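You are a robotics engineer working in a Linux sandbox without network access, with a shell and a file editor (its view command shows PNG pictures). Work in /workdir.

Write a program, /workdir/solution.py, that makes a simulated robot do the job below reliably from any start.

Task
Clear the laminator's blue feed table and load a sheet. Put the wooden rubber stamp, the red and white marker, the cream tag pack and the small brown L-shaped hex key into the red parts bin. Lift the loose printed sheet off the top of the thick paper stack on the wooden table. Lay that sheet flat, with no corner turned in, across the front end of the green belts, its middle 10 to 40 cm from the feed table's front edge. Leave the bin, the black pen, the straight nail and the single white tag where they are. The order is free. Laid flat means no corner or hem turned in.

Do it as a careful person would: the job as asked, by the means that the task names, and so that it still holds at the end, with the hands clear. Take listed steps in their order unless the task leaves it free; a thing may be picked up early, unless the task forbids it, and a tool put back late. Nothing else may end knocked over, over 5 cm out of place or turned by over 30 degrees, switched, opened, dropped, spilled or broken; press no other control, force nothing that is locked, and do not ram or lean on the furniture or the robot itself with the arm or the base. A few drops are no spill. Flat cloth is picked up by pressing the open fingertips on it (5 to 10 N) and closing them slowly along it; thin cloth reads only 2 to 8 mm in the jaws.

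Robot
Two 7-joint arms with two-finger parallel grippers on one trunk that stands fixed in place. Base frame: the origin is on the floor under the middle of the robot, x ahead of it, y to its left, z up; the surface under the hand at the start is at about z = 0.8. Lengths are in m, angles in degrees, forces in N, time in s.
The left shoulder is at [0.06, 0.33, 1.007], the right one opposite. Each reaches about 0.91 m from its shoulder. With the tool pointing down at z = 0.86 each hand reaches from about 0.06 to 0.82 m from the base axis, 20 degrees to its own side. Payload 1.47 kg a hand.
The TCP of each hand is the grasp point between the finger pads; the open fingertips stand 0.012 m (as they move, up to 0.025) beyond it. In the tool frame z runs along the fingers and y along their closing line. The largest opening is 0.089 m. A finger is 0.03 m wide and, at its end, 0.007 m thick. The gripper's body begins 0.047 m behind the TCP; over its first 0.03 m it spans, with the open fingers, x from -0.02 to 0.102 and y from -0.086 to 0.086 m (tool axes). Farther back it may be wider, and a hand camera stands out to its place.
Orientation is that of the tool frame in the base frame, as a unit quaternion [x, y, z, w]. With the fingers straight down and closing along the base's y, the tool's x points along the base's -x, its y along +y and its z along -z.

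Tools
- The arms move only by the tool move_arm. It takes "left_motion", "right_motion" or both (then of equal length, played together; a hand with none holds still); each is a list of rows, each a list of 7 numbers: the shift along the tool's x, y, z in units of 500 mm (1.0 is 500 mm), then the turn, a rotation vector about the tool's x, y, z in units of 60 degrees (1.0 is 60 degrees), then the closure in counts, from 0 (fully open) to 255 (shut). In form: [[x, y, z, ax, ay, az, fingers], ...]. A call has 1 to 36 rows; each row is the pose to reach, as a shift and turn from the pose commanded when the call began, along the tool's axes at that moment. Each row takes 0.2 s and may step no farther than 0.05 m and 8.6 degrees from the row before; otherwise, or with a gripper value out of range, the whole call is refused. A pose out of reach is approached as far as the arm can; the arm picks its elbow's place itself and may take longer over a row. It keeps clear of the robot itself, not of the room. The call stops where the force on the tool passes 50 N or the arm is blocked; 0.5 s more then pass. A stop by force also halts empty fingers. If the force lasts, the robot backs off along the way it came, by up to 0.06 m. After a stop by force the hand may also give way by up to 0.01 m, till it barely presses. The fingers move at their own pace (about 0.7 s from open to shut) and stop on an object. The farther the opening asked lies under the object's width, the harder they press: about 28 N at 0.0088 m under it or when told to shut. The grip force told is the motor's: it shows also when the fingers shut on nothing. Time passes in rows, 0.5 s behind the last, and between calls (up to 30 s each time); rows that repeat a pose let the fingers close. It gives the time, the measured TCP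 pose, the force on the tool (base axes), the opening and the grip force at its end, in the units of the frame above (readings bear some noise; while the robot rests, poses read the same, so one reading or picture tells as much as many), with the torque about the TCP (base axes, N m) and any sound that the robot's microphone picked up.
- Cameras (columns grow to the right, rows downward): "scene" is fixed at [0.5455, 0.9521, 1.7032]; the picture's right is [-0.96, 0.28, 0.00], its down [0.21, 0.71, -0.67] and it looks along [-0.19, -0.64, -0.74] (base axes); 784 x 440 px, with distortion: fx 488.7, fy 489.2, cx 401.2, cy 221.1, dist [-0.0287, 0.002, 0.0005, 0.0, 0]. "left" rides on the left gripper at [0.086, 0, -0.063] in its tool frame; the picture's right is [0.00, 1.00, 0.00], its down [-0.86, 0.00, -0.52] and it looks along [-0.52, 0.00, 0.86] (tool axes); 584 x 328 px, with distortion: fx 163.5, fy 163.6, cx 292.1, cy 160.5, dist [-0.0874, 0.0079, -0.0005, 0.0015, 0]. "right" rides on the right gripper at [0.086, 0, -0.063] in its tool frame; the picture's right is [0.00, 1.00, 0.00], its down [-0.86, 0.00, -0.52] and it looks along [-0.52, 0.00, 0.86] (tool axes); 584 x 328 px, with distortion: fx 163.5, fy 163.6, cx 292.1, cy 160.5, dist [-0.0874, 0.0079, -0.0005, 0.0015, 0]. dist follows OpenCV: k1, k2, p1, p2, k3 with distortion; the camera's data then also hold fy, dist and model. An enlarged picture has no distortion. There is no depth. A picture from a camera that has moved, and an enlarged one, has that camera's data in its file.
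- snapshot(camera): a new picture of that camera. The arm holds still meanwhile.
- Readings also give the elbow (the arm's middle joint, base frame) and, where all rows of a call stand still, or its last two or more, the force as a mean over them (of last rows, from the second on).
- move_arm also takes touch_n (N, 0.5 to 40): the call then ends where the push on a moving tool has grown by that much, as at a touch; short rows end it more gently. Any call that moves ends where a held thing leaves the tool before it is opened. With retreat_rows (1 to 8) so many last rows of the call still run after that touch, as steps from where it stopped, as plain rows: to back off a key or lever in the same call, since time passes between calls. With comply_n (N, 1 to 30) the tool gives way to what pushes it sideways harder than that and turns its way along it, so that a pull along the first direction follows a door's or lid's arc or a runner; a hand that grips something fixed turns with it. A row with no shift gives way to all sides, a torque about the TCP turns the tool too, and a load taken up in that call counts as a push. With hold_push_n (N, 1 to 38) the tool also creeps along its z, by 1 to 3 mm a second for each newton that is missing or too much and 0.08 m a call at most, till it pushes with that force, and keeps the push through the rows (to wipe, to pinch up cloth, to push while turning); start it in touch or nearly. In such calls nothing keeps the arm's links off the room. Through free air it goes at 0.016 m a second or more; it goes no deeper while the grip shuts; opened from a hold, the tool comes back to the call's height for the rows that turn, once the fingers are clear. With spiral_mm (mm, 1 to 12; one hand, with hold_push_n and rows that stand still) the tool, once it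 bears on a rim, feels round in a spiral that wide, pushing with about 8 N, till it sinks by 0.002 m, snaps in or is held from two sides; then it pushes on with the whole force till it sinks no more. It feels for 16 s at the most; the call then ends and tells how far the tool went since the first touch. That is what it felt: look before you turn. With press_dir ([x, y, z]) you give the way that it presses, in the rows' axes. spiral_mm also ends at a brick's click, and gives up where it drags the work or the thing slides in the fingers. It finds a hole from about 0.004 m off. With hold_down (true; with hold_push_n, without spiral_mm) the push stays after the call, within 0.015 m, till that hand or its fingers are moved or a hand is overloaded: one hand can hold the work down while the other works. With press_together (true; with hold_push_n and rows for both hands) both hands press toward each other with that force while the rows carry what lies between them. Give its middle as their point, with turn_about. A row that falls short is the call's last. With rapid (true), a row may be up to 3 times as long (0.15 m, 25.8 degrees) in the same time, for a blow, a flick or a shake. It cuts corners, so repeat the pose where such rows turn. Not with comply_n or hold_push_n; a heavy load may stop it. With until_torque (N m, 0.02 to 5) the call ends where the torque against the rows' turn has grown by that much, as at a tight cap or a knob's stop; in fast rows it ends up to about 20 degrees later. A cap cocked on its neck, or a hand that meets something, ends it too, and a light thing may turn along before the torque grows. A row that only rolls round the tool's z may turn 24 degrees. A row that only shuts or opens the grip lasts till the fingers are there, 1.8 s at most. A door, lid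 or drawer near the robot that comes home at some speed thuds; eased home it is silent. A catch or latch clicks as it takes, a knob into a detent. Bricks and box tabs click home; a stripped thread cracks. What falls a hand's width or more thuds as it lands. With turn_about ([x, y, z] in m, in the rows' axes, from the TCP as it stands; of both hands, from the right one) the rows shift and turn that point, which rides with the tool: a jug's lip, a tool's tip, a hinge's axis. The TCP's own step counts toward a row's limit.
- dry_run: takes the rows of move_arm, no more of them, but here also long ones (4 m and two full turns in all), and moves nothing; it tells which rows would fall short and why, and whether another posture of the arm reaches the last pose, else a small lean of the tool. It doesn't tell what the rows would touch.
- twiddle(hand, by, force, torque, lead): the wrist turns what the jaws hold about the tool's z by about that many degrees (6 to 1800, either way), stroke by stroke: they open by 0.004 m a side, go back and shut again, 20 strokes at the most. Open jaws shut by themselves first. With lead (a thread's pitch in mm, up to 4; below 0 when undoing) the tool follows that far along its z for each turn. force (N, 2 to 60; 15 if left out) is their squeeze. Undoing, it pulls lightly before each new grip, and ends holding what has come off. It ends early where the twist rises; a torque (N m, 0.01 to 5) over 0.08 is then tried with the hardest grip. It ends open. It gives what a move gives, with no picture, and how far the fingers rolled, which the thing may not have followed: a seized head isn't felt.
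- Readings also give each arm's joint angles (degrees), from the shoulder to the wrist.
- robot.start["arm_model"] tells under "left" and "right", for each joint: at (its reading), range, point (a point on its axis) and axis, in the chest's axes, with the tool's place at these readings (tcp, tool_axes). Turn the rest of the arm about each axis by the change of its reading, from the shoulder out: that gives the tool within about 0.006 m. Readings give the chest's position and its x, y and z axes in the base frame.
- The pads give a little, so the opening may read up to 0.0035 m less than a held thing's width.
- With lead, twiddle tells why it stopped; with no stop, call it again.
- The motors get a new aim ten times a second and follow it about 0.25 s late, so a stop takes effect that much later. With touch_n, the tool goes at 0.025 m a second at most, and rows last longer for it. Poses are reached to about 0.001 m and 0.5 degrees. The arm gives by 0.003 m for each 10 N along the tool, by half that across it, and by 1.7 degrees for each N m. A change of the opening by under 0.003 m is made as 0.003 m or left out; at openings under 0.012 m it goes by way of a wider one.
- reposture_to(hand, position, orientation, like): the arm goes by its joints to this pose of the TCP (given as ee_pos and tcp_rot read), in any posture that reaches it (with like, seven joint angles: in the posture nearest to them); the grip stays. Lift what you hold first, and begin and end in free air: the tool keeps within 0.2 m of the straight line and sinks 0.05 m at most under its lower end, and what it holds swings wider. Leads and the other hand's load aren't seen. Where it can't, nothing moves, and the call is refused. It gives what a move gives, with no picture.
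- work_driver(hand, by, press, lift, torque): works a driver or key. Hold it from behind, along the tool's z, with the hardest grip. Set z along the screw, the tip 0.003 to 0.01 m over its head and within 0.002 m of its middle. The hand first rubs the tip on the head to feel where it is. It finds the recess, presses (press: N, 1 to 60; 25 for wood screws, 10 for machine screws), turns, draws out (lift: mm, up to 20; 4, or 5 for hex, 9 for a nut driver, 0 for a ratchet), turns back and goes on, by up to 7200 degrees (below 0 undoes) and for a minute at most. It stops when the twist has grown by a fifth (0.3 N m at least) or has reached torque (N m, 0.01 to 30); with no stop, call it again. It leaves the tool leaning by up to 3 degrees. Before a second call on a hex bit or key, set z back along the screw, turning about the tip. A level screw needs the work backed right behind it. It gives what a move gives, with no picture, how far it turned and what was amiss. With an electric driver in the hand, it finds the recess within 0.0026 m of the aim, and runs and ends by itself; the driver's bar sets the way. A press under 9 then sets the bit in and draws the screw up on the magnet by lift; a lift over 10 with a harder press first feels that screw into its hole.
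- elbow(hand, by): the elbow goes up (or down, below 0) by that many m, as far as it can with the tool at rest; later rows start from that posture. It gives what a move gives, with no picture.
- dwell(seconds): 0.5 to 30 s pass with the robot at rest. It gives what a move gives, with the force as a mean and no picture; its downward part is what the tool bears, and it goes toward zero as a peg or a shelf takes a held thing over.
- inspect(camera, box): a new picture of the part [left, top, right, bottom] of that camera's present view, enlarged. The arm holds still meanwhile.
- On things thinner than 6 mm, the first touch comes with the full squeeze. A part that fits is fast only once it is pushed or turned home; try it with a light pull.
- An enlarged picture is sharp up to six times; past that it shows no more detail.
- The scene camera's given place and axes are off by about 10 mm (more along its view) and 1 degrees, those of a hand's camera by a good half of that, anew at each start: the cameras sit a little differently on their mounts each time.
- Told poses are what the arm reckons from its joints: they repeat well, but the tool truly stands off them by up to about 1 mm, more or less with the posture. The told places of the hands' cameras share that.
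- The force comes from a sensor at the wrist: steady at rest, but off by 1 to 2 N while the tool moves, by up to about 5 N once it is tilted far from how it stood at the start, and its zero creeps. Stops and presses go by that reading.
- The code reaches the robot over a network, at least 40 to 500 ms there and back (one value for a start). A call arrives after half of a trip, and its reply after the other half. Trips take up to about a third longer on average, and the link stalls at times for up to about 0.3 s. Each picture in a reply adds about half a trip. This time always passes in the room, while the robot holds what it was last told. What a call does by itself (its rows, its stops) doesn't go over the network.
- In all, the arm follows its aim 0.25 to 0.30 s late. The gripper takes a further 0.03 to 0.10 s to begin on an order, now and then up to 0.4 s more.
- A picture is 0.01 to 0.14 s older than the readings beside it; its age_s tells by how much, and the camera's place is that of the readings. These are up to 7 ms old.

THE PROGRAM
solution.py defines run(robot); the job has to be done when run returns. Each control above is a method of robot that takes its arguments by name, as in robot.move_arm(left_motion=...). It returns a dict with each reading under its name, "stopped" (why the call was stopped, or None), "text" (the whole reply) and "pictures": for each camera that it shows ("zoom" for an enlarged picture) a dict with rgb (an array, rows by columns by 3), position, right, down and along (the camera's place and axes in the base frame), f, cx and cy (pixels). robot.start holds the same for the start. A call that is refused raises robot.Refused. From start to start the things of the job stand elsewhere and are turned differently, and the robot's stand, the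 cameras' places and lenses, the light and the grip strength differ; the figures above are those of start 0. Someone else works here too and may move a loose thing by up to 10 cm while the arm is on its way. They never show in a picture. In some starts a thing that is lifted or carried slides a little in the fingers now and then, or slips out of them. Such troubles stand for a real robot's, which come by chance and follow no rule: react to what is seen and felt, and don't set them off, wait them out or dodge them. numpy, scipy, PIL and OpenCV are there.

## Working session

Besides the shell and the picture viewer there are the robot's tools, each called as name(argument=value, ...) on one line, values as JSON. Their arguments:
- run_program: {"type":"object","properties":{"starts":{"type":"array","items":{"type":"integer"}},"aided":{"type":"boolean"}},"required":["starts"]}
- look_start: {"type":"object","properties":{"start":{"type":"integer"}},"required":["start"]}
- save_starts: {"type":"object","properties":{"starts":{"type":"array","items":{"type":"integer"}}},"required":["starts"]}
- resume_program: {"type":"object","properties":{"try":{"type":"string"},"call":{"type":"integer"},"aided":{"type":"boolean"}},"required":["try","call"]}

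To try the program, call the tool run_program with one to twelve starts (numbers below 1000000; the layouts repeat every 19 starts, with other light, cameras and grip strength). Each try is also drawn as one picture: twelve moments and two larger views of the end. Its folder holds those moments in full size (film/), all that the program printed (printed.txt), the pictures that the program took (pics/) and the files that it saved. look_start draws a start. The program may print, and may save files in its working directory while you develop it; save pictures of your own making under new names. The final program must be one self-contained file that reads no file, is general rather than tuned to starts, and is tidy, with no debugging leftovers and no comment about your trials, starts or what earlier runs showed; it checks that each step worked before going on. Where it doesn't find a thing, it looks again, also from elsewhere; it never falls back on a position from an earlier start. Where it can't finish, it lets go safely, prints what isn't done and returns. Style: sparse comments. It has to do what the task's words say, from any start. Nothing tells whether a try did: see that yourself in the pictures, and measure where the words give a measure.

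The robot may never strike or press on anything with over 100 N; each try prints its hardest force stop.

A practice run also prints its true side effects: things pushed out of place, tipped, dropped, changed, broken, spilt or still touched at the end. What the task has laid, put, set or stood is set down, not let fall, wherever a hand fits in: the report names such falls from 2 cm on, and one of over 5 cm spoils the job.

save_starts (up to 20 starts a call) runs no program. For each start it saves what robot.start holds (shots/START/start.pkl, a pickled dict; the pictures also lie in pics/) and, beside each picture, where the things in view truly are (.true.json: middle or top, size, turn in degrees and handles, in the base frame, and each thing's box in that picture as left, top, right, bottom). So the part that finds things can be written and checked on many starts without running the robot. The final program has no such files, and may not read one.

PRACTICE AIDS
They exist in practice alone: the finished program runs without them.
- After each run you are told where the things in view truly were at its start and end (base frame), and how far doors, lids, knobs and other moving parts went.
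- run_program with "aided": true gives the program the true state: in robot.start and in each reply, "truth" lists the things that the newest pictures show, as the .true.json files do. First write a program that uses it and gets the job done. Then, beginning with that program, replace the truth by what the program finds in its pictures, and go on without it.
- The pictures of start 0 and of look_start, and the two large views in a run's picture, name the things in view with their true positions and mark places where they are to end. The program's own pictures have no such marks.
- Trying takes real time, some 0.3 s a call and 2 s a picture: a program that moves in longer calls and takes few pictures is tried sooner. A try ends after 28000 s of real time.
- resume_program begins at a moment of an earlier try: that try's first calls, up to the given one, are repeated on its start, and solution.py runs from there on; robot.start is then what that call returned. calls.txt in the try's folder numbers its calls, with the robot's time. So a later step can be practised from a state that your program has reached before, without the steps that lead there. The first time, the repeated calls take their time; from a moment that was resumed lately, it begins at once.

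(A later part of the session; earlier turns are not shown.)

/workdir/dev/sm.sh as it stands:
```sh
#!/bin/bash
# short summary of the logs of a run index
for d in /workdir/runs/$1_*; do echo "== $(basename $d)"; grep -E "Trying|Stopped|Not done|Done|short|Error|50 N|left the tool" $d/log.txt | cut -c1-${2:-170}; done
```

```bash
cd /workdir && dev/sm.sh 017; cat runs/017_start104/log.txt | cut -c1-230
```

```text
== 017_start100
Done.
== 017_start103
Done.
== 017_start104
   stop left stopped in row 6 (left hand): the held thing left the tool; the commanded pose is now the  [0.4369, 0.0302, 0.9735] [-0.1, 0.0, -0.2] 0.0
Trying again: the marker slipped out.
   stop left stopped in row 5 (left hand): the held thing left the tool; the commanded pose is now the  [0.6228, 0.156, 1.0249] [0.0, 0.1, -0.2] 0.0
Trying again: the stamp slipped out.
Trying again: the stamp is no longer where it lay.
Trying again: the stamp was missed.
Trying again: the stamp was missed.
Trying again: the stamp is no longer where it lay.
Trying again: the stamp is no longer where it lay.
Trying again: the stamp was missed.
Trying again: the stamp is no longer where it lay.
Trying again: the stamp was missed.
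Trying again: the hex key is no longer where it lay.
Not done: the stamp is not in the bin.
== 017_start106
Trying again: the marker was missed.
Done.
== 017_start107
Trying again: the fingers met something beside the marker.
Done.
== 017_start109
Trying again: the fingers met something beside the hex key.
Trying again: the fingers met something beside the hex key.
Trying again: the fingers met something beside the hex key.
Trying again: the fingers met something beside the hex key.
Trying again: the fingers met something beside the hex key.
Trying again: the fingers met something beside the hex key.
Trying again: the fingers met something beside the hex key.
Trying again: the fingers met something beside the hex key.
Trying again: the fingers met something beside the hex key.
Not done: the hex key is not in the bin.
== 017_start110
   stop left stopped in row 4 (left hand): the held thing left the tool; the commanded pose is now the  [0.5026, 0.011, 0.9818] [-0.1, 0.0, 0.0] 0.0
Trying again: the marker slipped out.
Done.
== 017_start111
Done.
== 017_start112
Not done: the hex key is not in the bin.
== 017_start97
   stop left stopped in row 5 (left hand): the held thing left the tool; the commanded pose is now the  [0.3996, -0.0413, 0.97] [0.3, -0.4, -0.7] 0.0
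Trying again: the marker slipped out.
Done.
== 017_start98
Done.
== 017_start99
Done.
   stand -150 [40.6, -9.0, -15.6, 122.5, -2.4, 66.4, -123.8] [0.0718, 0.3379, 1.304]
   stand -90 [36.7, -8.1, -14.5, 104.2, 17.1, 76.4, -70.7] [0.0751, 0.335, 1.3038]
   stand -10 [24.8, -2.0, -6.5, 118.2, -9.9, 29.4, 15.3] [0.1012, 0.3179, 1.3019]
   stand 0 [32.4, -25.6, 9.7, 99.3, -9.1, 91.0, 40.3] [-0.0119, 0.3648, 1.294]
   stand 60 [21.3, -3.7, 12.9, 119.3, -10.0, 65.4, 98.4] [0.086, 0.307, 1.303]
   stand 90 [14.2, -5.3, 9.0, 98.4, -17.6, 94.6, 112.8] [0.0822, 0.3159, 1.3041]
table 0.19100000000000006 0.16455892415992332 [-1.9269 -2.1633 -2.2294  0.1037  8.5789  2.7859] [1.0763 1.     0.9934]
   stand 90 [13.8, -7.6, 8.5, 100.8, -17.4, 94.2, 111.9] [0.07, 0.3188, 1.3041]
   stand -90 [50.5, -11.8, -26.8, 107.0, 13.6, 75.4, -68.6] [0.0689, 0.3561, 1.3031]
   key quality 0.93 1
survey {'stamp': ('stamp', array([  0.53  ,   0.1198,   0.801 , -91.3794])), 'tag pack': ('tag pack', array([  0.3244,   0.2203,   0.801 , -90.395 ])), 'marker': ('marker', array([0.4389, 0.0305, 0.801 , 0.    ])), 'hex key': ('he
plan hex key [-31.   0.   0.   8.  33. -61.  -1.   6.   1.] [10.  8. 26. 21.] 0.39
   key quality 0.98 1
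close hex key [-0.2833 -0.351   0.      0.5271]
   stop left stopped in row 9 (left hand): the force on the tool changed by as much as was asked; the c [0.4417, 0.1705, 0.8257] [0.0, 0.0, 0.2] 0.04
   down [ 0.0003 -0.0001 -0.0018] [0.0, 0.0, 0.2]
   gripped [ 0.0003 -0.0001 -0.0018] 0.0215 [-0.8, 0.9, 6.6]
   lifted 0.0215 [50.7, -12.1, -26.2, 127.7, -5.9, 63.3, -94.1] [0.0681, 0.3569, 1.303]
   over bin 0.9462978030919447 [28.6, 47.4, -32.4, 52.6, 20.6, 79.5, -56.9] [0.2891, 0.2369, 1.173]
   put [ 0.      0.     -0.0011] 0.0215 [0.0, 0.4, 2.1]
   stand -10 [63.3, -5.5, -44.7, 120.5, -16.8, 29.5, 19.5] [0.097, 0.3392, 1.3021]
   bin [0.7294 0.1598 0.801  0.2428] 0.7860869565217391
   key quality 0.88 1
   in bin hex key [  0.7372   0.1926   0.805  -52.6944] [  0.7372   0.1931   0.805  -60.7938]
   stand -90 [89.7, -22.0, -56.8, 107.2, -1.7, 74.1, -56.8] [0.103, 0.4131, 1.2889]
   stand 90 [35.2, -7.8, -10.8, 101.2, -19.8, 94.8, 114.6] [0.0749, 0.331, 1.3039]
   key quality 0.09 1
survey {'stamp': ('stamp', array([  0.5307,   0.1197,   0.801 , -92.3035])), 'tag pack': ('tag pack', array([  0.3246,   0.2202,   0.801 , -90.2278])), 'marker': ('marker', array([0.4393, 0.0311, 0.801 , 0.    ]))}
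plan marker [-76.   8.   0.   4.  12. -62.  -0.   0.   0.] [38.  9. 22. 20.] 0.19
close marker [ 0.655 -1.175  0.     0.   ]
   down [0. 0. 0.] [-0.4, 0.3, 1.6]
   gripped [0. 0. 0.] 0.0166 [0.5, -0.1, 1.7]
   stop left stopped in row 6 (left hand): the held thing left the tool; the commanded pose is now the  [0.4369, 0.0302, 0.9735] [-0.1, 0.0, -0.2] 0.0
   lifted 0.0 [48.9, -2.0, -8.1, 119.7, -6.7, 56.7, 44.2] [0.0931, 0.3041, 1.3021]
Trying again: the marker slipped out.
   stand -10 [37.4, -4.2, -19.6, 120.2, -11.3, 29.5, 15.4] [0.093, 0.3267, 1.303]
   bin [0.7294 0.1598 0.801  0.2428] 0.8030905077262693
   in bin marker None [0.7294 0.1598 0.805  0.2428]
   stand -90 [54.7, -12.1, -30.5, 106.7, 12.7, 75.5, -68.0] [0.0721, 0.3593, 1.3031]
   stand 90 [14.8, -7.7, 7.6, 100.9, -17.3, 94.1, 112.1] [0.07, 0.3199, 1.3041]
   key quality 0.06 1
survey {'stamp': ('stamp', array([  0.5308,   0.1206,   0.801 , -91.3794])), 'tag pack': ('tag pack', array([  0.3236,   0.2213,   0.801 , -87.2811])), 'marker': ('marker', array([0.4319, 0.0272, 0.801 , 0.    ]))}
plan marker [ 71.  10.  -2.   5.   8. -62.   0.  -0.   1.] [38.  9. 22. 22.] 0.21
close marker [ 1.4583 -1.0684  0.     -0.8552]
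   down [0. 0. 0.] [0.1, 0.2, -0.4]
   gripped [0. 0. 0.] 0.0166 [-0.1, 0.3, -0.2]
   lifted 0.0166 [29.4, -4.2, 12.5, 122.1, -6.7, 54.9, 44.6] [0.0798, 0.306, 1.303]
   over bin 0.9379615952732644 [8.7, 43.1, 3.8, 54.5, 5.0, 76.3, -51.6] [0.2951, 0.2898, 1.1851]
   stop left stopped in row 8 (left hand): the force on the tool changed by as much as was asked; the c [0.7323, 0.1724, 0.838] [-0.3, 0.1, 0.2] 0.0166
   put [ 0.0002 -0.0002  0.0026] 0.0166 [-0.3, 0.1, 0.2]
   stand -10 [14.2, -4.2, 3.3, 120.7, -8.4, 28.8, 13.6] [0.0891, 0.3189, 1.3032]
   bin [0.7294 0.1595 0.801  0.2428] 0.8187417509898812
   in bin marker [  0.7356   0.1662   0.805  -58.3158] [  0.7346   0.1674   0.8087 -62.2333]
   stand -90 [26.5, -10.4, -5.6, 106.9, 18.0, 76.5, -72.2] [0.0609, 0.3349, 1.3049]
   stand 90 [-13.3, -9.0, 32.8, 101.0, -13.9, 93.2, 108.9] [0.0642, 0.3022, 1.303]
   key quality 0.02 1
survey {'stamp': ('stamp', array([  0.5297,   0.1204,   0.801 , -92.3035])), 'tag pack': ('tag pack', array([  0.3236,   0.2203,   0.801 , -90.395 ]))}
plan tag pack [-110.   16.  -25.   -4.  -45.  129.   -1.   -2.   12.] [46.  5. 14. 28.] 0.86
close tag pack [ -2.8484   5.9285  -0.     180.1672]
   down [0. 0. 0.] [0.0, -0.1, -0.3]
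   gripped [0. 0. 0.] 0.0381 [0.0, 0.3, -0.3]
   lifted 0.0381 [-3.1, -39.4, 26.8, 145.4, 0.9, 75.7, 107.1] [-0.0881, 0.2982, 1.2628]
   over bin 0.44554455445544555 [2.4, 44.3, 26.8, 57.8, -13.0, 67.0, -28.1] [0.297, 0.296, 1.184]
   put [ 0.      0.     -0.0115] 0.0381 [0.0, 0.1, -1.5]
   stand -10 [-6.8, -4.7, 24.0, 120.9, -5.8, 28.6, 12.1] [0.086, 0.312, 1.3029]
   bin [0.7294 0.1595 0.801  0.2428] 0.8046594982078853
   in bin tag pack [  0.7214   0.1186   0.805  127.9818] [  0.7259   0.1141   0.805  128.6583]
   stand -90 [7.3, -10.6, 11.5, 106.5, 21.3, 77.6, -74.7] [0.056, 0.32, 1.304]
   stand 90 [-52.7, -21.3, 61.8, 101.9, -1.2, 91.0, 97.0] [0.046, 0.236, 1.2889]
   key quality 0.04 1
survey {'stamp': ('stamp', array([  0.5305,   0.1204,   0.801 , -91.3794]))}
plan stamp [101.  24.   0.  22.  47. -58.  -0.   0.   2.] [50. 11. 17. 34.] 0.34
close stamp [-1.2984 -1.3529  0.      0.    ]
   down [0. 0. 0.] [0.0, 0.1, -0.2]
   gripped [0. 0. 0.] 0.0311 [-0.1, 0.1, 0.0]
   lifted 0.0311 [-31.4, -13.7, 57.4, 123.0, -3.9, 45.1, 39.2] [0.0471, 0.27, 1.2982]
   stop left stopped in row 5 (left hand): the held thing left the tool; the commanded pose is now the  [0.6228, 0.156, 1.0249] [0.0, 0.1, -0.2] 0.0
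Trying again: the stamp slipped out.
   stand -10 [-45.3, -8.9, 61.0, 120.7, 6.8, 28.8, 2.9] [0.0791, 0.2827, 1.3]
   bin [0.7294 0.16   0.801  0.    ] 0.8331822302810517
   in bin stamp None [0.7294 0.16   0.805  0.    ]
   stand -90 [-19.3, -12.4, 34.5, 105.6, 26.5, 80.2, -78.4] [0.0501, 0.295, 1.3019]
   stand 90 [-79.5, -52.3, 62.5, 100.3, 26.9, 98.4, 70.9] [0.0659, 0.1082, 1.205]
   key quality 0.65 -1
survey {'stamp': ('stamp', array([ 0.554 ,  0.0883,  0.801 , 40.607 ])), 'hex key': ('hex key', array([  0.5636,   0.1356,   0.801 , -43.2024]))}
plan hex key [ 39.   0.   0.  -2.  47. -59.  -0.   1.  21.] [-6.  5. 35. 14.] 7.63
plan hex key [ 39.   0.   0.  -2.  47. -59.  -0.   1.  21.] [-5.  5. 35. 14.] 7.34
plan stamp [-78.  22.   0.  21.  46. 120.  -1.   0.   1.] [42. 12. 18. 29.] 0.35
close stamp None
Trying again: the stamp is no longer where it lay.
   stand -10 [-63.9, -19.9, 76.2, 119.5, 28.6, 32.3, -12.0] [0.0671, 0.2279, 1.287]
   bin [0.7299 0.1597 0.801  0.2428] 0.841506129597198
   in bin stamp None [0.7299 0.1597 0.805  0.2428]
   stand -90 [-32.2, -14.8, 44.9, 105.3, 30.1, 82.0, -81.6] [0.047, 0.2782, 1.3]
   stand 90 [-84.6, -59.4, 59.9, 99.2, 33.2, 102.5, 65.5] [0.0827, 0.0881, 1.1788]
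   key quality 0.69 -1
survey {'stamp': ('stamp', array([   0.554 ,    0.0895,    0.801 , -134.7724])), 'hex key': ('hex key', array([  0.5636,   0.1363,   0.801 , -43.2268]))}
plan hex key [-69.   0.   0.  18.  70. -60.   6.  14.   4.] [-7.  2. 15. 24.] 7.84
plan hex key [-69.   0.   0.  18.  70. -60.   6.  14.   4.] [-7.  2. 15. 24.] 7.77
plan stamp [102.  23.   0.  22.  47. -58.   0.   1.   1.] [41. 11. 17. 32.] 0.34
close stamp [ 0.7281 -3.8889  0.      0.9378]
   down [0. 0. 0.] [-0.1, 0.0, -0.1]
   gripped [0. 0. 0.] 0.0 [0.0, 0.0, -0.1]
Trying again: the stamp was missed.
   stand -10 [-72.3, -34.6, 77.9, 117.0, 50.2, 41.9, -25.8] [0.0611, 0.1651, 1.2538]
   bin [0.7294 0.1597 0.801  0.    ] 0.7904509283819628
   in bin stamp None [0.7294 0.1597 0.805  0.    ]
   stand -90 [-43.9, -18.5, 53.1, 104.8, 34.5, 84.6, -84.8] [0.044, 0.256, 1.2949]
   stand 90 [-89.1, -65.8, 56.8, 98.5, 38.5, 106.6, 60.6] [0.0997, 0.074, 1.1531]
   key quality 0.65 -1
survey {'stamp': ('stamp', array([ 0.554 ,  0.0894,  0.801 , 45.2276])), 'hex key': ('hex key', array([  0.5636,   0.1366,   0.801 , -43.1208]))}
plan hex key [ -4.   0.   0.  -2.  44. -59.  -1.   1.  22.] [-7.  5. 34. 11.] 8.21
plan hex key [ -4.   0.   0.  -2.  44. -59.  -1.   1.  22.] [-6.  5. 34. 11.] 8.13
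plan stamp [-79.  22.   0.  20.  47. 121.  -0.  -0.   1.] [40. 11. 18. 31.] 0.35
close stamp [   0.52     -4.2006    0.     -178.1381]
   down [0. 0. 0.] [0.1, -0.1, -0.2]
   gripped [0. 0. 0.] 0.0 [0.0, 0.1, -0.1]
Trying again: the stamp was missed.
   stand -10 [-77.9, -48.5, 75.1, 115.3, 65.3, 53.2, -33.6] [0.0662, 0.1141, 1.2111]
   bin [0.7294 0.1594 0.801  0.2428] 0.8368237347294939
   in bin stamp None [0.7294 0.1594 0.805  0.2428]
   stand -90 [29.5, -10.3, -8.4, 106.6, 17.7, 76.7, -71.8] [0.063, 0.337, 1.3052]
   stand 90 [-9.6, -8.8, 29.6, 101.2, -14.6, 93.2, 109.5] [0.064, 0.3041, 1.3041]
   key quality 0.63 -1
survey {'stamp': ('stamp', array([ 0.5543,  0.0897,  0.801 , 44.3035])), 'hex key': ('hex key', array([  0.5636,   0.1367,   0.801 , -42.5917]))}
plan hex key [ 48.   0.   0.  15.  73. -62.   7.  14.   2.] [-7.  2. 12. 27.] 7.83
plan hex key [ 48.   0.   0.  15.  73. -62.   7.  14.   2.] [-6.  2. 12. 27.] 7.69
plan stamp [-82.  17.   0.  27.  31. 114.  -1.  -1.   5.] [34. 13. 14. 19.] 0.64
close stamp None
Trying again: the stamp is no longer where it lay.
   stand -10 [0.0, -4.3, 17.2, 120.5, -6.3, 29.0, 12.0] [0.0881, 0.314, 1.3029]
   bin [0.7294 0.1599 0.801  0.2428] 0.7985041794984602
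   in bin stamp None [0.7294 0.1599 0.805  0.2428]
   stand -90 [13.0, -10.2, 6.3, 106.4, 20.6, 77.5, -74.0] [0.058, 0.325, 1.3051]
   stand 90 [-34.0, -12.9, 49.9, 101.5, -9.5, 91.9, 104.9] [0.0561, 0.2789, 1.2999]
   key quality 0.62 -1
survey {'stamp': ('stamp', array([   0.5549,    0.0895,    0.801 , -138.4825])), 'hex key': ('hex key', array([  0.5625,   0.1371,   0.801 , -41.5048]))}
plan hex key [-18.   0.   0.  -3.  44. -56.  -1.   1.  21.] [-5.  5. 34. 15.] 7.27
plan hex key [-18.   0.   0.  -3.  44. -56.  -1.   1.  21.] [-5.  5. 34. 15.] 6.95
plan stamp [102.  23.   0.  22.  46. -60.   1.   0.   1.] [42. 12. 17. 32.] 0.35
close stamp None
Trying again: the stamp is no longer where it lay.
   stand -10 [-12.4, -4.7, 29.2, 120.6, -3.8, 28.8, 10.0] [0.087, 0.3099, 1.303]
   bin [0.7294 0.1594 0.801  0.2428] 0.8321073128515794
   in bin stamp None [0.7294 0.1594 0.805  0.2428]
   stand -90 [2.4, -10.2, 15.7, 105.9, 22.2, 78.6, -75.5] [0.057, 0.316, 1.3041]
   stand 90 [-62.6, -29.6, 65.1, 101.5, 6.8, 91.5, 89.6] [0.044, 0.197, 1.2731]
   key quality 0.65 1
survey {'stamp': ('stamp', array([   0.5518,    0.093 ,    0.801 , -122.7724])), 'hex key': ('hex key', array([  0.5989,   0.1073,   0.801 , 141.953 ]))}
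plan hex key [ 45.   0.   0.   0.  45. -63.  -0.  -1.  22.] [ -4.   6.  35. -14.] 16.67
plan hex key [ 45.   0.   0.   0.  45. -63.  -0.  -1.  22.] [ -4.   6.  35. -14.] 16.67
plan stamp [100.  23.   0.  22.  45. -59.   1.   0.   1.] [40. 12. 16. 32.] 0.35
close stamp [  3.6747  -7.0024   0.     -11.9864]
   down [0. 0. 0.] [0.0, 0.0, 0.1]
   gripped [0. 0. 0.] 0.0 [0.0, 0.0, -0.1]
Trying again: the stamp was missed.
   stand -10 [-35.1, -6.5, 51.3, 120.5, 1.1, 28.9, 6.9] [0.0829, 0.2961, 1.3019]
   bin [0.7294 0.1594 0.801  0.2428] 0.8219298245614035
   in bin stamp None [0.7294 0.1594 0.805  0.2428]
   stand -90 [-16.1, -12.3, 31.6, 106.1, 26.0, 79.7, -78.1] [0.0499, 0.2979, 1.3031]
   stand 90 [-77.1, -48.7, 63.6, 100.5, 23.7, 96.7, 74.0] [0.06, 0.12, 1.218]
   key quality 0.63 -1
survey {'stamp': ('stamp', array([ 0.5549,  0.09  ,  0.801 , 44.2899])), 'hex key': ('hex key', array([  0.5625,   0.1377,   0.801 , -41.5737]))}
plan hex key [ 46.   0.   0.  18.  69. -60.   5.  14.   7.] [-6.  3. 15. 28.] 6.93
plan hex key [ 46.   0.   0.  18.  69. -60.   5.  14.   7.] [-5.  3. 15. 28.] 6.74
plan stamp [-78.  22.   0.  21.  46. 122.   0.  -1.   1.] [40. 11. 17. 32.] 0.34
close stamp None
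Trying again: the stamp is no longer where it lay.
   stand -10 [-60.7, -16.2, 74.1, 119.8, 22.2, 31.0, -7.9] [0.0708, 0.2461, 1.292]
   bin [0.7294 0.1594 0.801  0.2428] 0.7789520035226772
   in bin stamp None [0.7294 0.1594 0.805  0.2428]
   stand -90 [-28.9, -14.0, 42.2, 105.4, 29.0, 81.6, -80.8] [0.048, 0.283, 1.3011]
   stand 90 [-84.0, -58.2, 60.6, 99.2, 32.1, 101.8, 66.1] [0.081, 0.0909, 1.183]
   key quality 0.61 -1
survey {'stamp': ('stamp', array([ 0.5539,  0.0906,  0.801 , 47.9864])), 'hex key': ('hex key', array([  0.5617,   0.138 ,   0.801 , -41.0114]))}
plan hex key [ 36.   0.   0.  -0.  49. -61.  -0.   2.  22.] [-7.  5. 34. 13.] 8.31
plan hex key [ 36.   0.   0.  -0.  49. -61.  -0.   2.  22.] [-7.  5. 34. 13.] 8.26
plan stamp [-77.  21.   0.  19.  46. 121.  -0.  -1.   0.] [37. 12. 18. 28.] 0.36
close stamp [   1.7267   -4.2642    0.     -180.8969]
   down [0. 0. 0.] [0.3, 0.1, 0.0]
   gripped [0. 0. 0.] 0.0 [0.2, 0.2, 0.2]
Trying again: the stamp was missed.
   stand -10 [-71.2, -31.9, 78.1, 117.5, 47.3, 39.9, -24.6] [0.0619, 0.176, 1.2621]
   bin [0.7294 0.1594 0.801  0.2428] 0.8215384615384616
   in bin stamp None [0.7294 0.1594 0.805  0.2428]
   stand -90 [-42.5, -18.3, 52.0, 105.2, 34.3, 84.1, -84.5] [0.0429, 0.2579, 1.2951]
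   stand 90 [-88.5, -64.8, 57.4, 98.7, 37.7, 105.9, 61.1] [0.0978, 0.0759, 1.1572]
   key quality 0.67 -1
survey {'stamp': ('stamp', array([ 0.5519,  0.0936,  0.801 , 61.8483])), 'hex key': ('hex key', array([  0.5618,   0.1377,   0.801 , -40.3566]))}
plan hex key [ 74.   0.   0.   0.  44. -59.  -2.   1.  23.] [-14.   6.  32.  14.] 13.72
plan hex key [ 74.   0.   0.   0.  44. -59.  -2.   1.  23.] [-14.   6.  32.  14.] 13.8
   key quality 0.79 -1
close hex key [-20.4389   3.7841   0.      -1.9224]
Trying again: the hex key is no longer where it lay.
   stand -10 [-75.3, -41.9, 76.7, 116.2, 58.9, 47.6, -30.8] [0.0621, 0.136, 1.2329]
   bin [0.7289 0.1594 0.801  0.2428] 0.7724867724867724
   key quality 0.69 -1
   in bin hex key [0.6729 0.2524 0.805  0.    ] [0.7289 0.1594 0.805  0.2428]
   stand -90 [-51.3, -22.1, 57.3, 104.4, 38.3, 87.1, -87.5] [0.042, 0.2368, 1.289]
   stand 90 [-92.0, -69.4, 54.8, 98.0, 41.6, 109.4, 57.9] [0.112, 0.068, 1.1381]
   key quality 0.63 -1
survey {'stamp': ('stamp', array([   0.5548,    0.0902,    0.801 , -133.8619])), 'hex key': ('hex key', array([  0.5615,   0.1378,   0.801 , -40.1474]))}
plan hex key [-27.   0.   0.  -1.  44. -59.  -1.   1.  22.] [-6.  6. 33. 14.] 7.71
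plan hex key [-27.   0.   0.  -1.  44. -59.  -1.   1.  22.] [-6.  6. 33. 14.] 7.54
   key quality 0.83 -1
close hex key [-6.6    -8.8     0.      3.2777]
   stop left stopped in row 9 (left hand): the force on the tool changed by as much as was asked; the c [0.5548, 0.1302, 0.8261] [0.0, 0.1, 0.5] 0.0329
   down [-0.0001  0.0012 -0.0014] [0.0, 0.1, 0.5]
   gripped [-0.0001  0.0012 -0.0014] 0.017 [0.6, 3.1, 7.7]
   lifted 0.0166 [-94.6, -45.2, 92.9, 97.8, 45.6, 82.5, -45.1] [0.1291, 0.125, 1.212]
   over bin 0.7051219113074784 [-146.1, -58.8, 115.6, 45.4, 52.0, 94.2, -64.8] [0.3038, 0.2232, 1.1388]
   stop left stopped in row 4 (left hand): the force on the tool changed by as much as was asked; the c [0.7268, 0.2034, 0.8676] [0.5, 0.4, 0.5] 0.0166
   put [-0.0004 -0.      0.0132] 0.0166 [0.5, 0.4, 0.5]
   stand -10 [-77.4, -48.0, 75.2, 115.7, 64.9, 52.2, -33.3] [0.064, 0.115, 1.213]
   bin [0.7294 0.1597 0.801  0.    ] 0.8227735932653966
   key quality 0.77 1
   in bin hex key [  0.6869   0.2029   0.805  -41.5487] [  0.7285   0.2035   0.8407 -58.8736]
   stand -90 [-56.5, -25.2, 59.7, 104.0, 41.5, 89.3, -89.7] [0.0419, 0.2212, 1.283]
   stand 90 [-93.6, -71.4, 53.5, 97.7, 43.4, 111.0, 56.3] [0.1191, 0.0661, 1.1299]
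   key quality 0.05 1
survey {}
   stand 0 [-40.5, -76.9, 35.2, 134.2, 43.7, 90.1, -12.3] [-0.1301, 0.1279, 1.1153]
   stand -50 [-93.6, -41.1, 95.9, 83.6, 62.9, 70.1, -48.8] [0.124, 0.1371, 1.2241]
   stand 40 [-103.4, -59.0, 72.1, 91.9, 49.2, 75.2, 15.6] [0.165, 0.105, 1.172]
   key quality 0.05 1
survey {}
   stand 0 [-89.0, -25.2, 39.0, 81.9, 31.6, 102.0, -39.6] [0.0911, 0.2419, 1.2889]
edge [  0.4418   0.5367   1.0463 101.4588]
   pinched [0. 0. 0.] 0.0015 [0.4, 0.3, 0.4]
   sheet [0. 0. 0.] 0.0015 [28.8, 0.9, 10.2, 82.1, -95.8, 128.8, -8.9]
   sheet [0. 0. 0.] 0.0015 [17.6, -5.3, -0.4, 73.6, -27.0, 116.8, 6.1]
   sheet [0. 0. 0.] 0.0015 [45.1, 39.4, 10.7, 82.5, -22.8, 83.3, 62.7]
   stand 0 [25.4, -39.1, 7.0, 125.9, -11.9, 67.6, 33.9] [-0.0729, 0.3861, 1.267]
laid (array([  0.4325,   0.1636,   0.801 , -88.7308]), 40132.0) 0.8450977088948787
Not done: the stamp is not in the bin.
```

View /workdir/runs/017_start104/film.png

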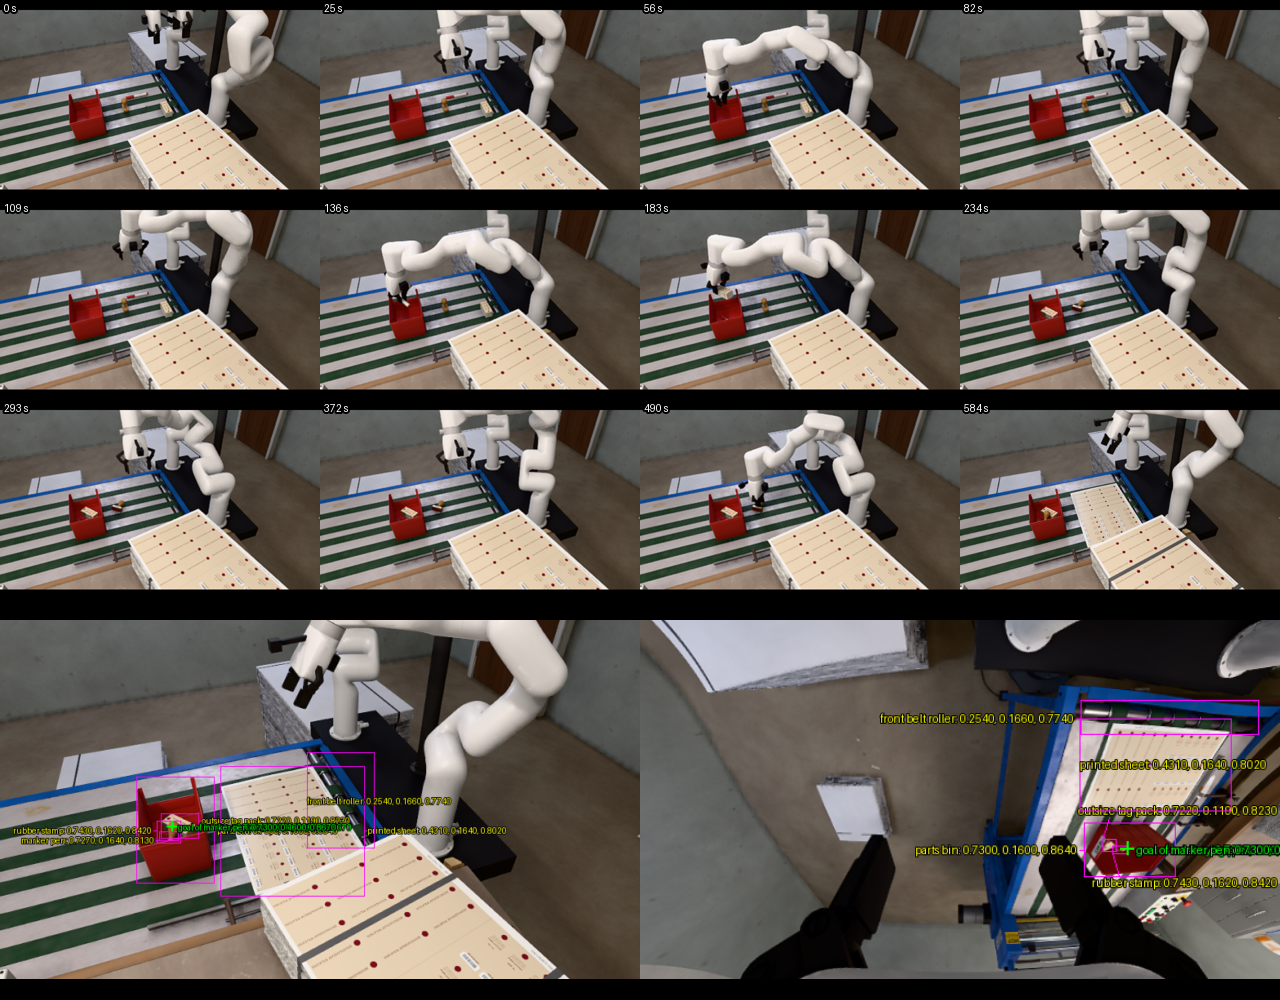

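```bash
cd /workdir && ls runs/017_start104/pics | wc -l; ls runs/017_start104/pics/*.png | sed 's/.*\///' | tr '\n' ' '; cat dev/ld.py dev/ld2.py dev/t5.py; cat dev/mont.py
```

```text
194
000_left.png 000_right.png 000_scene.png 005_left.png 009_left.png 011_left.png 014_left.png 016_left.png 020_left.png 022_zoom.png 025_zoom.png 026_zoom.png 029_zoom.png 040_left.png 052_zoom.png 054_zoom.png 055_zoom.png 058_zoom.png 061_zoom.png 073_zoom.png 076_zoom.png 077_zoom.png 079_zoom.png 083_zoom.png 092_left.png 103_zoom.png 105_zoom.png 106_zoom.png 109_zoom.png 111_zoom.png 121_left.png 129_zoom.png 131_zoom.png 132_zoom.png 135_zoom.png 137_zoom.png 148_zoom.png 151_zoom.png 152_zoom.png 154_zoom.png 157_zoom.png 161_zoom.png 163_zoom.png 164_zoom.png 167_zoom.png 169_zoom.png 178_zoom.png 180_zoom.png 181_zoom.png 184_zoom.png 186_zoom.png 195_zoom.png 198_zoom.png 199_zoom.png 202_zoom.png 204_zoom.png 208_zoom.png 210_zoom.png 211_zoom.png 214_zoom.png 216_zoom.png 220_zoom.png 222_zoom.png 223_zoom.png 226_zoom.png 228_zoom.png 237_zoom.png 239_zoom.png 240_zoom.png 242_zoom.png 244_zoom.png 249_zoom.png 251_zoom.png 252_zoom.png 254_zoom.png 256_zoom.png 265_zoom.png 267_zoom.png 268_zoom.png 270_zoom.png 273_zoom.png 277_zoom.png 279_zoom.png 280_zoom.png 282_zoom.png 284_zoom.png 294_left.png 302_zoom.png 304_zoom.png 305_zoom.png 307_zoom.png 309_zoom.png 310_zoom.png 312_zoom.png 314_zoom.png 317_left.png 333_zoom.png exec(''.join(open(f'/workdir/src/{n}.py').read() for n in('a_head','c_view','d_see','d_sheet')))
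import pickle,glob,time,json
from PIL import Image
np.set_printoptions(precision=1,suppress=True,linewidth=220)
def load(i):
    D=pickle.load(open(f'/workdir/runs/006_start{i}/D.pkl','rb')); T=D.pop('truth'); x0,y0,_=T['feed belts']['top']; xf=x0-0.25
    V={k:View(d[0]) for k,d in D.items()}
    for k,d in D.items(): V[k].hand=[q@d[2].T+d[1] for q in hand_parts(d[3])[:5]]
    white=table_white([V['A'],V['B']],xf,y0)
    m,mid=calibrate([V[k] for k in('A','B','C','D','Az0','Az1','Bz0','Cz0','S1')],white,xf,y0)
    for v in V.values(): v.correct(m); colours(v,white)
    return V,T,xf,y0,white,m,mid
def tpose(T,n): return np.r_[T[n]['centre'][:2],TABLE,T[n]['yaw']]
def draw(v,shape,pose,img=None,k=3,col=(255,255,0)):
    if img is None: img=cv2.resize(v.rgb,None,fx=k,fy=k,interpolation=cv2.INTER_CUBIC)
    for ps in shape.parts.values():
        for p in ps:
            uv=(v.project(placed(p,pose))+0.5)*k-0.5
            cv2.polylines(img,[cv2.convexHull(np.round(uv).astype(np.int32))],True,col,1)
    return img
def classimg(v):
    c=v.classes; o=np.zeros((v.h,v.w,3),np.uint8)+60
    for n,col in dict(white=(220,220,220),cream=(255,240,150),wood=(170,110,40),red=(255,0,0)).items(): o[c[n]]=col
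    o[v.hidden]=o[v.hidden]//2+np.array([0,0,100],np.uint8)
    return o
def save(ims,cols,f='/workdir/m.png'):
    ims=[np.dstack([i]*3) if i.ndim==2 else i for i in ims]
    h=max(i.shape[0] for i in ims); w=max(i.shape[1] for i in ims)
    M=np.zeros((h*((len(ims)+cols-1)//cols),w*cols,3),np.uint8)
    for k,i in enumerate(ims): M[k//cols*h:k//cols*h+i.shape[0],k%cols*w:k%cols*w+i.shape[1]]=i
    Image.fromarray(M).save(f)
exec(open('/workdir/dev/ld.py').read())
def load2(path,k=-1):
    out,T,f,m,b=pickle.load(open(path,'rb'))[k]; V=[]
    for d in out:
        v=View.__new__(View); v.__dict__.update(d); V.append(v)
    return V,T,f,m,b
def crop(v,c,r=0.07,n=200):
    b=np.array(v.box(block((-r,r),(-r,r),(0,0.03))+[c[0],c[1],TABLE])).astype(int)
    return [cv2.resize(i[b[1]:b[3],b[0]:b[2]],(n,n)) for i in (v.rgb,classimg(v))]
exec(open('/workdir/dev/ld2.py').read())
np.set_printoptions(precision=3)
def test(V,T,f,m):
    for v in V: v.votes['wood'][v.classes['red']]=0
    ok=lambda p: p[0]>f and abs(p[1]-m)<0.245
    r=[find_shape(V,s,ok) for s in (STAMP,STAMP_ON_SIDE,STAMP_ON_END)]
    k=int(np.argmax([x[1] if x else 0 for x in r])); print(k,[x and int(x[1]) for x in r],r[k][0],T['rubber stamp']['handles'],T['rubber stamp']['tilt'])
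for s in (20,36,33):
    V,T,f,m,b=load2(f'/workdir/runs/014_start{s}/D.pkl'); test(V,T,f,m)
for i in (0,1,2,5,8,13,14,16):
    V,T,xf,y0,*_=load(i); test([V[k] for k in('Az0','Az1','Bz0')],T,xf,y0)
import sys
from PIL import Image
out=sys.argv[1]; cols=int(sys.argv[2]); w=int(sys.argv[3]); fs=sys.argv[4:]
ims=[Image.open(f).convert('RGB') for f in fs]
ims=[i.resize((w,int(i.height*w/i.width)),Image.LANCZOS) for i in ims]
h=max(i.height for i in ims)
M=Image.new('RGB',(w*cols,h*((len(ims)+cols-1)//cols)))
for k,i in enumerate(ims): M.paste(i,((k%cols)*w,(k//cols)*h))
M.save(out)
```

```bash
cd /workdir && grep -v "stand\|bin \[" runs/017_start109/log.txt | cut -c1-330 | head -50; echo ------; grep -v "stand\|bin \[" runs/017_start112/log.txt | cut -c1-330
```

```text
table 0.19100000000000006 0.16505222841433226 [  2.8601   4.0111 -11.9139   2.0387  12.9933   4.6182] [1.0275 1.     0.9648]
   key quality 1.0 1
survey {'stamp': ('stamp', array([0.4906, 0.1565, 0.801 , 6.4689])), 'tag pack': ('tag pack', array([   0.3939,    0.2207,    0.801 , -158.4911])), 'marker': ('marker', array([0.5471, 0.0311, 0.801 , 1.2827])), 'hex key': ('hex key', array([   0.4563,    0.3851,    0.801 , -127.4981]))}
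plan hex key [ 80.   0.   0.   6.  19. -61.  -5.   3.   1.] [-14.   8.  28.  15.] 13.0
plan hex key [ 80.   0.   0.   6.  19. -61.  -5.   3.   1.] [-13.   8.  28.  15.] 11.59
   key quality 1.0 1
close hex key [-0.8309  1.1458  0.     -0.4571]
   stop left stopped in row 2 (left hand): the force on the tool changed by as much as was asked; the c [0.4552, 0.386, 0.8427] [-0.6, 0.2, 1.3] 0.0327
   down [-0.0002 -0.0003  0.0152] [-0.6, 0.2, 1.3]
Trying again: the fingers met something beside the hex key.
   key quality 0.25 -1
   in bin hex key None [0.7293 0.1604 0.805  0.1038]
   key quality 0.99 1
survey {'stamp': ('stamp', array([0.4906, 0.1564, 0.801 , 3.6965])), 'tag pack': ('tag pack', array([   0.3931,    0.2208,    0.801 , -157.8683])), 'marker': ('marker', array([0.5469, 0.0321, 0.801 , 0.    ])), 'hex key': ('hex key', array([   0.4556,    0.3853,    0.801 , -127.0226]))}
plan hex key [-30.   0.   0.   7.  21. -61.  -3.   5.   1.] [-14.   8.  27.  15.] 12.88
plan hex key [-30.   0.   0.   7.  21. -61.  -3.   5.   1.] [-12.   8.  27.  15.] 11.49
   key quality 0.99 1
close hex key [-0.6697  1.211   0.      0.0932]
   stop left stopped in row 2 (left hand): the force on the tool changed by as much as was asked; the c [0.4555, 0.3864, 0.8431] [-0.4, -0.1, 1.0] 0.0327
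   down [ 0.0006 -0.0001  0.0156] [-0.4, -0.1, 1.0]
Trying again: the fingers met something beside the hex key.
   key quality 0.2 1
   in bin hex key None [0.7293 0.1609 0.805  0.1038]
   key quality 1.0 1
survey {'stamp': ('stamp', array([   0.4907,    0.1562,    0.801 , -180.    ])), 'tag pack': ('tag pack', array([   0.3933,    0.2208,    0.801 , -158.4911])), 'marker': ('marker', array([0.547 , 0.0315, 0.801 , 0.8552])), 'hex key': ('hex key', array([   0.4561,    0.3847,    0.801 , -128.3194]))}
plan hex key [-113.    0.    0.    8.   27.  119.   -1.   -7.    2.] [-14.   8.  24.  17.] 13.05
plan hex key [126.   0.   0.   6.  25. 119.  -0.  -7.   0.] [-13.   7.  26.  18.] 11.62
   key quality 1.0 1
close hex key [-1.4301 -0.9746  0.      1.1585]
   stop left stopped in row 2 (left hand): the force on the tool changed by as much as was asked; the c [0.4542, 0.3843, 0.8426] [-0.6, 0.3, 1.3] 0.0327
   down [-0.0005  0.0006  0.0151] [-0.6, 0.3, 1.3]
Trying again: the fingers met something beside the hex key.
   key quality 0.21 -1
   in bin hex key None [0.7293 0.1604 0.805  0.1038]
   key quality 1.0 1
survey {'stamp': ('stamp', array([0.4905, 0.1561, 0.801 , 0.    ])), 'tag pack': ('tag pack', array([   0.3934,    0.2206,    0.801 , -157.8683])), 'marker': ('marker', array([0.5471, 0.0315, 0.801 , 0.4276])), 'hex key': ('hex key', array([   0.4562,    0.385 ,    0.801 , -128.0676]))}
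plan marker [ 53.  13.   0.   3.  -1. -62.   1.  -3.   0.] [23.  9. 24. 20.] 0.22
close marker [ 0.3893 -1.2577 -0.      0.4276]
   down [0. 0. 0.] [-0.2, 0.1, 0.1]
   gripped [0. 0. 0.] 0.0167 [-0.3, 0.2, 0.2]
   lifted 0.0167 [19.9, 10.9, 15.5, 105.5, -13.0, 53.8, 42.5] [0.154, 0.281, 1.2851]
   over bin 0.9068100358422939 [0.0, 45.7, 19.8, 52.2, -2.4, 77.8, -47.7] [0.3041, 0.3119, 1.176]
   stop left stopped in row 8 (left hand): the force on the tool changed by as much as was asked; the c [0.7315, 0.1647, 0.8375] [-0.1, 0.2, 0.2] 0.0167
   put [-0.0001  0.0004  0.0015] 0.0167 [-0.1, 0.2, 0.2]
   in bin marker [  0.7323   0.159    0.805  -61.8409] [  0.7321   0.1594   0.8068 -61.9196]
   key quality 1.0 1
survey {'stamp': ('stamp', array([0.4909, 0.1562, 0.801 , 3.6965])), 'tag pack': ('tag pack', array([   0.3936,    0.2207,    0.801 , -159.1139])), 'hex key': ('hex key', array([   0.4563,    0.3849,    0.801 , -127.8333]))}
plan tag pack [-158.   11.  -25.    1.  -43.  179.    4.   -2.   13.] [25. 11. 21. 22.] 1.02
close tag pack [ 7.6126  1.5317 -0.      0.6228]
   down [0. 0. 0.] [-0.2, 0.0, 0.2]
------
table 0.19100000000000006 0.11547936091484898 [-2.6385 -0.985  -5.161   3.8122 -9.3526  2.6509] [0.9939 1.     1.0301]
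   key quality 0.93 1
survey {'stamp': ('stamp', array([ 0.4251,  0.1838,  0.801 , -4.6206])), 'tag pack': ('tag pack', array([  0.4713,   0.2762,   0.801 , -10.1317])), 'marker': ('marker', array([ 0.3513, -0.0565,  0.801 ,  2.5655])), 'hex key': ('hex key', array([  0.4435,   0.0068,   0.801 , 146.7204]))}
plan hex key [-198.    0.    0.   13.   30.  120.    2.   -9.    0.] [20.  7. 20. 16.] 0.27
   key quality 1.0 1
close hex key [ 0.5335 -1.4694  0.     -0.0594]
   stop left stopped in row 9 (left hand): the force on the tool changed by as much as was asked; the c [0.4442, 0.0052, 0.8263] [-0.3, 0.0, 0.3] 0.04
   down [ 0.0001 -0.0001 -0.0012] [-0.3, 0.0, 0.3]
   gripped [ 0.0001 -0.0001 -0.0012] 0.0216 [-2.2, -0.7, 8.2]
   lifted 0.0216 [57.0, 6.2, -17.7, 108.8, 2.1, 65.1, 5.4] [0.118, 0.27, 1.293]
   over bin 0.9191343963553531 [26.4, 47.9, -19.3, 48.7, 9.4, 77.1, -47.7] [0.2921, 0.2338, 1.167]
   put [ 0.      0.     -0.0003] 0.0216 [0.2, 0.1, 1.1]
   key quality 0.95 1
   in bin hex key [  0.7429   0.1387   0.805  121.5568] [  0.7426   0.1405   0.805  119.7899]
   key quality 0.31 1
survey {'stamp': ('stamp', array([  0.4252,   0.1834,   0.801 , 177.2413])), 'tag pack': ('tag pack', array([  0.4713,   0.2755,   0.801 , -10.1317])), 'marker': ('marker', array([ 0.352 , -0.057 ,  0.801 ,  3.4206])), 'hex key': ('hex key', array([ 0.422 ,  0.2676,  0.801 , -7.4947]))}
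plan hex key [ 19.   0.   0.  10.  29. -61.  -4.   6.   1.] [-14.   7.  24.  17.] 12.62
plan hex key [ 19.   0.   0.  10.  29. -61.  -4.   6.   1.] [-14.   7.  24.  17.] 12.74
plan marker [ 95.  13.  -2.   5.   3. 116.   1.   0.   0.] [37.  8. 24. 19.] 0.23
close marker [2.2551 0.0784 0.     0.4276]
   down [0. 0. 0.] [-0.5, 0.5, -0.2]
   gripped [0. 0. 0.] 0.0168 [-0.6, 0.5, -0.3]
   lifted 0.0168 [76.0, 10.4, -30.9, 103.3, 15.8, 76.9, -136.0] [0.11, 0.2418, 1.2869]
   over bin 0.9157212317666127 [33.5, 52.2, -44.5, 49.3, 46.0, 82.6, -64.0] [0.293, 0.2199, 1.1571]
   stop left stopped in row 7 (left hand): the force on the tool changed by as much as was asked; the c [0.7349, 0.1161, 0.8374] [0.2, -0.3, 0.6] 0.0168
   put [ 0.0011 -0.0003  0.0022] 0.0168 [0.2, -0.3, 0.6]
   in bin marker [  0.7372   0.112    0.805  115.116 ] [  0.7348   0.1133   0.8073 115.6958]
   key quality 0.25 1
survey {'stamp': ('stamp', array([ 0.425 ,  0.1821,  0.801 , -2.786 ])), 'tag pack': ('tag pack', array([  0.4711,   0.2748,   0.801 , -10.1317]))}
   key quality 0.5 -1
survey {'stamp': ('stamp', array([  0.4249,   0.1824,   0.801 , 179.1168])), 'tag pack': ('tag pack', array([  0.4706,   0.275 ,   0.801 , -10.1317])), 'hex key': ('hex key', array([ 0.4255,  0.2652,  0.801 , 79.2618]))}
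plan hex key [229.   0.   0.   8. -75. 125.  12.  -5.   8.] [-18.   3.  18.   7.] 17.01
plan hex key [229.   0.   0.   8. -75. 125.  12.  -5.   8.] [-18.   3.  18.   7.] 17.04
plan tag pack [  2.  13.  27.  -0. -10.  -3.  -3.   1.  16.] [15. 11. 21. 20.] 1.09
close tag pack [-0.6696 -1.7433 -0.      0.    ]
   down [0. 0. 0.] [0.0, -0.3, 0.7]
   gripped [0. 0. 0.] 0.0384 [-1.0, 1.2, 3.2]
   lifted 0.0384 [9.9, -16.0, -2.0, 134.6, 0.0, 48.0, -2.1] [0.0301, 0.3369, 1.303]
   over bin 0.5747126436781609 [19.4, 45.2, 2.0, 52.0, -8.3, 68.5, 20.1] [0.2899, 0.247, 1.176]
   stop left stopped in row 10 (left hand): the force on the tool changed by as much as was asked; the  [0.7529, 0.0974, 0.861] [-0.2, -0.3, 1.0] 0.0381
   put [ 0.0006 -0.0002 -0.0005] 0.0381 [-0.2, -0.3, 1.0]
   in bin tag pack [  0.7208   0.0953   0.8207 177.6304] [ 0.73    0.1001  0.8207 -2.7824]
   key quality 0.02 1
survey {'stamp': ('stamp', array([0.4255, 0.1825, 0.801 , 0.    ]))}
   key quality 0.31 1
survey {'stamp': ('stamp', array([  0.4249,   0.1819,   0.801 , 180.0409])), 'hex key': ('hex key', array([ 0.397 ,  0.1705,  0.801 , -0.1303]))}
plan hex key [ -4.   0.   0.  20.  63. -64.   0.  13.  12.] [-8.  1. 16. 27.] 8.82
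plan hex key [ -4.   0.   0.  20.  63. -64.   0.  13.  12.] [-11.   1.  16.  27.] 11.45
plan stamp [108.  24.   0.  24.  46. -65.  -1.   0.   1.] [50. 11. 17. 19.] 0.38
close stamp [  -0.6626   -0.9713    0.     -189.2685]
   down [0. 0. 0.] [0.7, -0.2, 0.2]
   gripped [0. 0. 0.] 0.0308 [0.6, -0.1, 0.4]
   lifted 0.0308 [52.6, -34.1, -35.1, 139.9, -0.2, 53.9, -52.2] [0.006, 0.4509, 1.274]
   over bin 0.8419753086419753 [35.7, 46.0, -30.9, 51.1, 1.8, 73.8, 58.5] [0.2721, 0.2111, 1.178]
   stop left stopped in row 8 (left hand): the force on the tool changed by as much as was asked; the c [0.749, 0.154, 0.8821] [0.1, -0.3, 1.2] 0.0308
   put [-0.0003  0.0001  0.0018] 0.0308 [0.1, -0.3, 1.2]
   in bin stamp [   0.7589    0.1601    0.8081 -153.4576] [  0.7537   0.1566   0.8081 -64.9985]
   key quality 0.04 1
survey {}
   key quality 0.04 1
survey {}
edge [  0.4418   0.4869   1.0472 101.4271]
   pinched [0. 0. 0.] 0.0017 [-2.5, -0.9, 1.7]
   sheet [0. 0. 0.] 0.0017 [34.7, 7.6, 10.8, 74.5, -99.4, 134.6, -11.2]
   sheet [0. 0. 0.] 0.0017 [18.2, -1.7, 5.7, 69.0, -26.6, 120.5, 11.9]
   sheet [0. 0. 0.] 0.0017 [48.6, 49.1, 11.8, 66.1, -23.2, 90.8, 63.1]
laid (array([  0.4347,   0.1142,   0.801 , -89.5193]), 39848.0) 0.8479741232550221
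Not done: the hex key is not in the bin.
```

```bash
cd /workdir && P=runs/017_start104/pics; Q=runs/017_start109/pics; ls $Q/*zoom.png | head -8; python3 dev/mont.py m.png 3 520 $P/151_zoom.png $P/152_zoom.png $P/154_zoom.png $P/157_zoom.png $P/169_zoom.png $P/284_zoom.png $(ls $Q/*zoom.png | sed -n '1p;4p;5p')
```

```text
runs/017_start109/pics/022_zoom.png
runs/017_start109/pics/025_zoom.png
runs/017_start109/pics/026_zoom.png
runs/017_start109/pics/029_zoom.png
runs/017_start109/pics/037_zoom.png
runs/017_start109/pics/039_zoom.png
runs/017_start109/pics/040_zoom.png
runs/017_start109/pics/043_zoom.png
```

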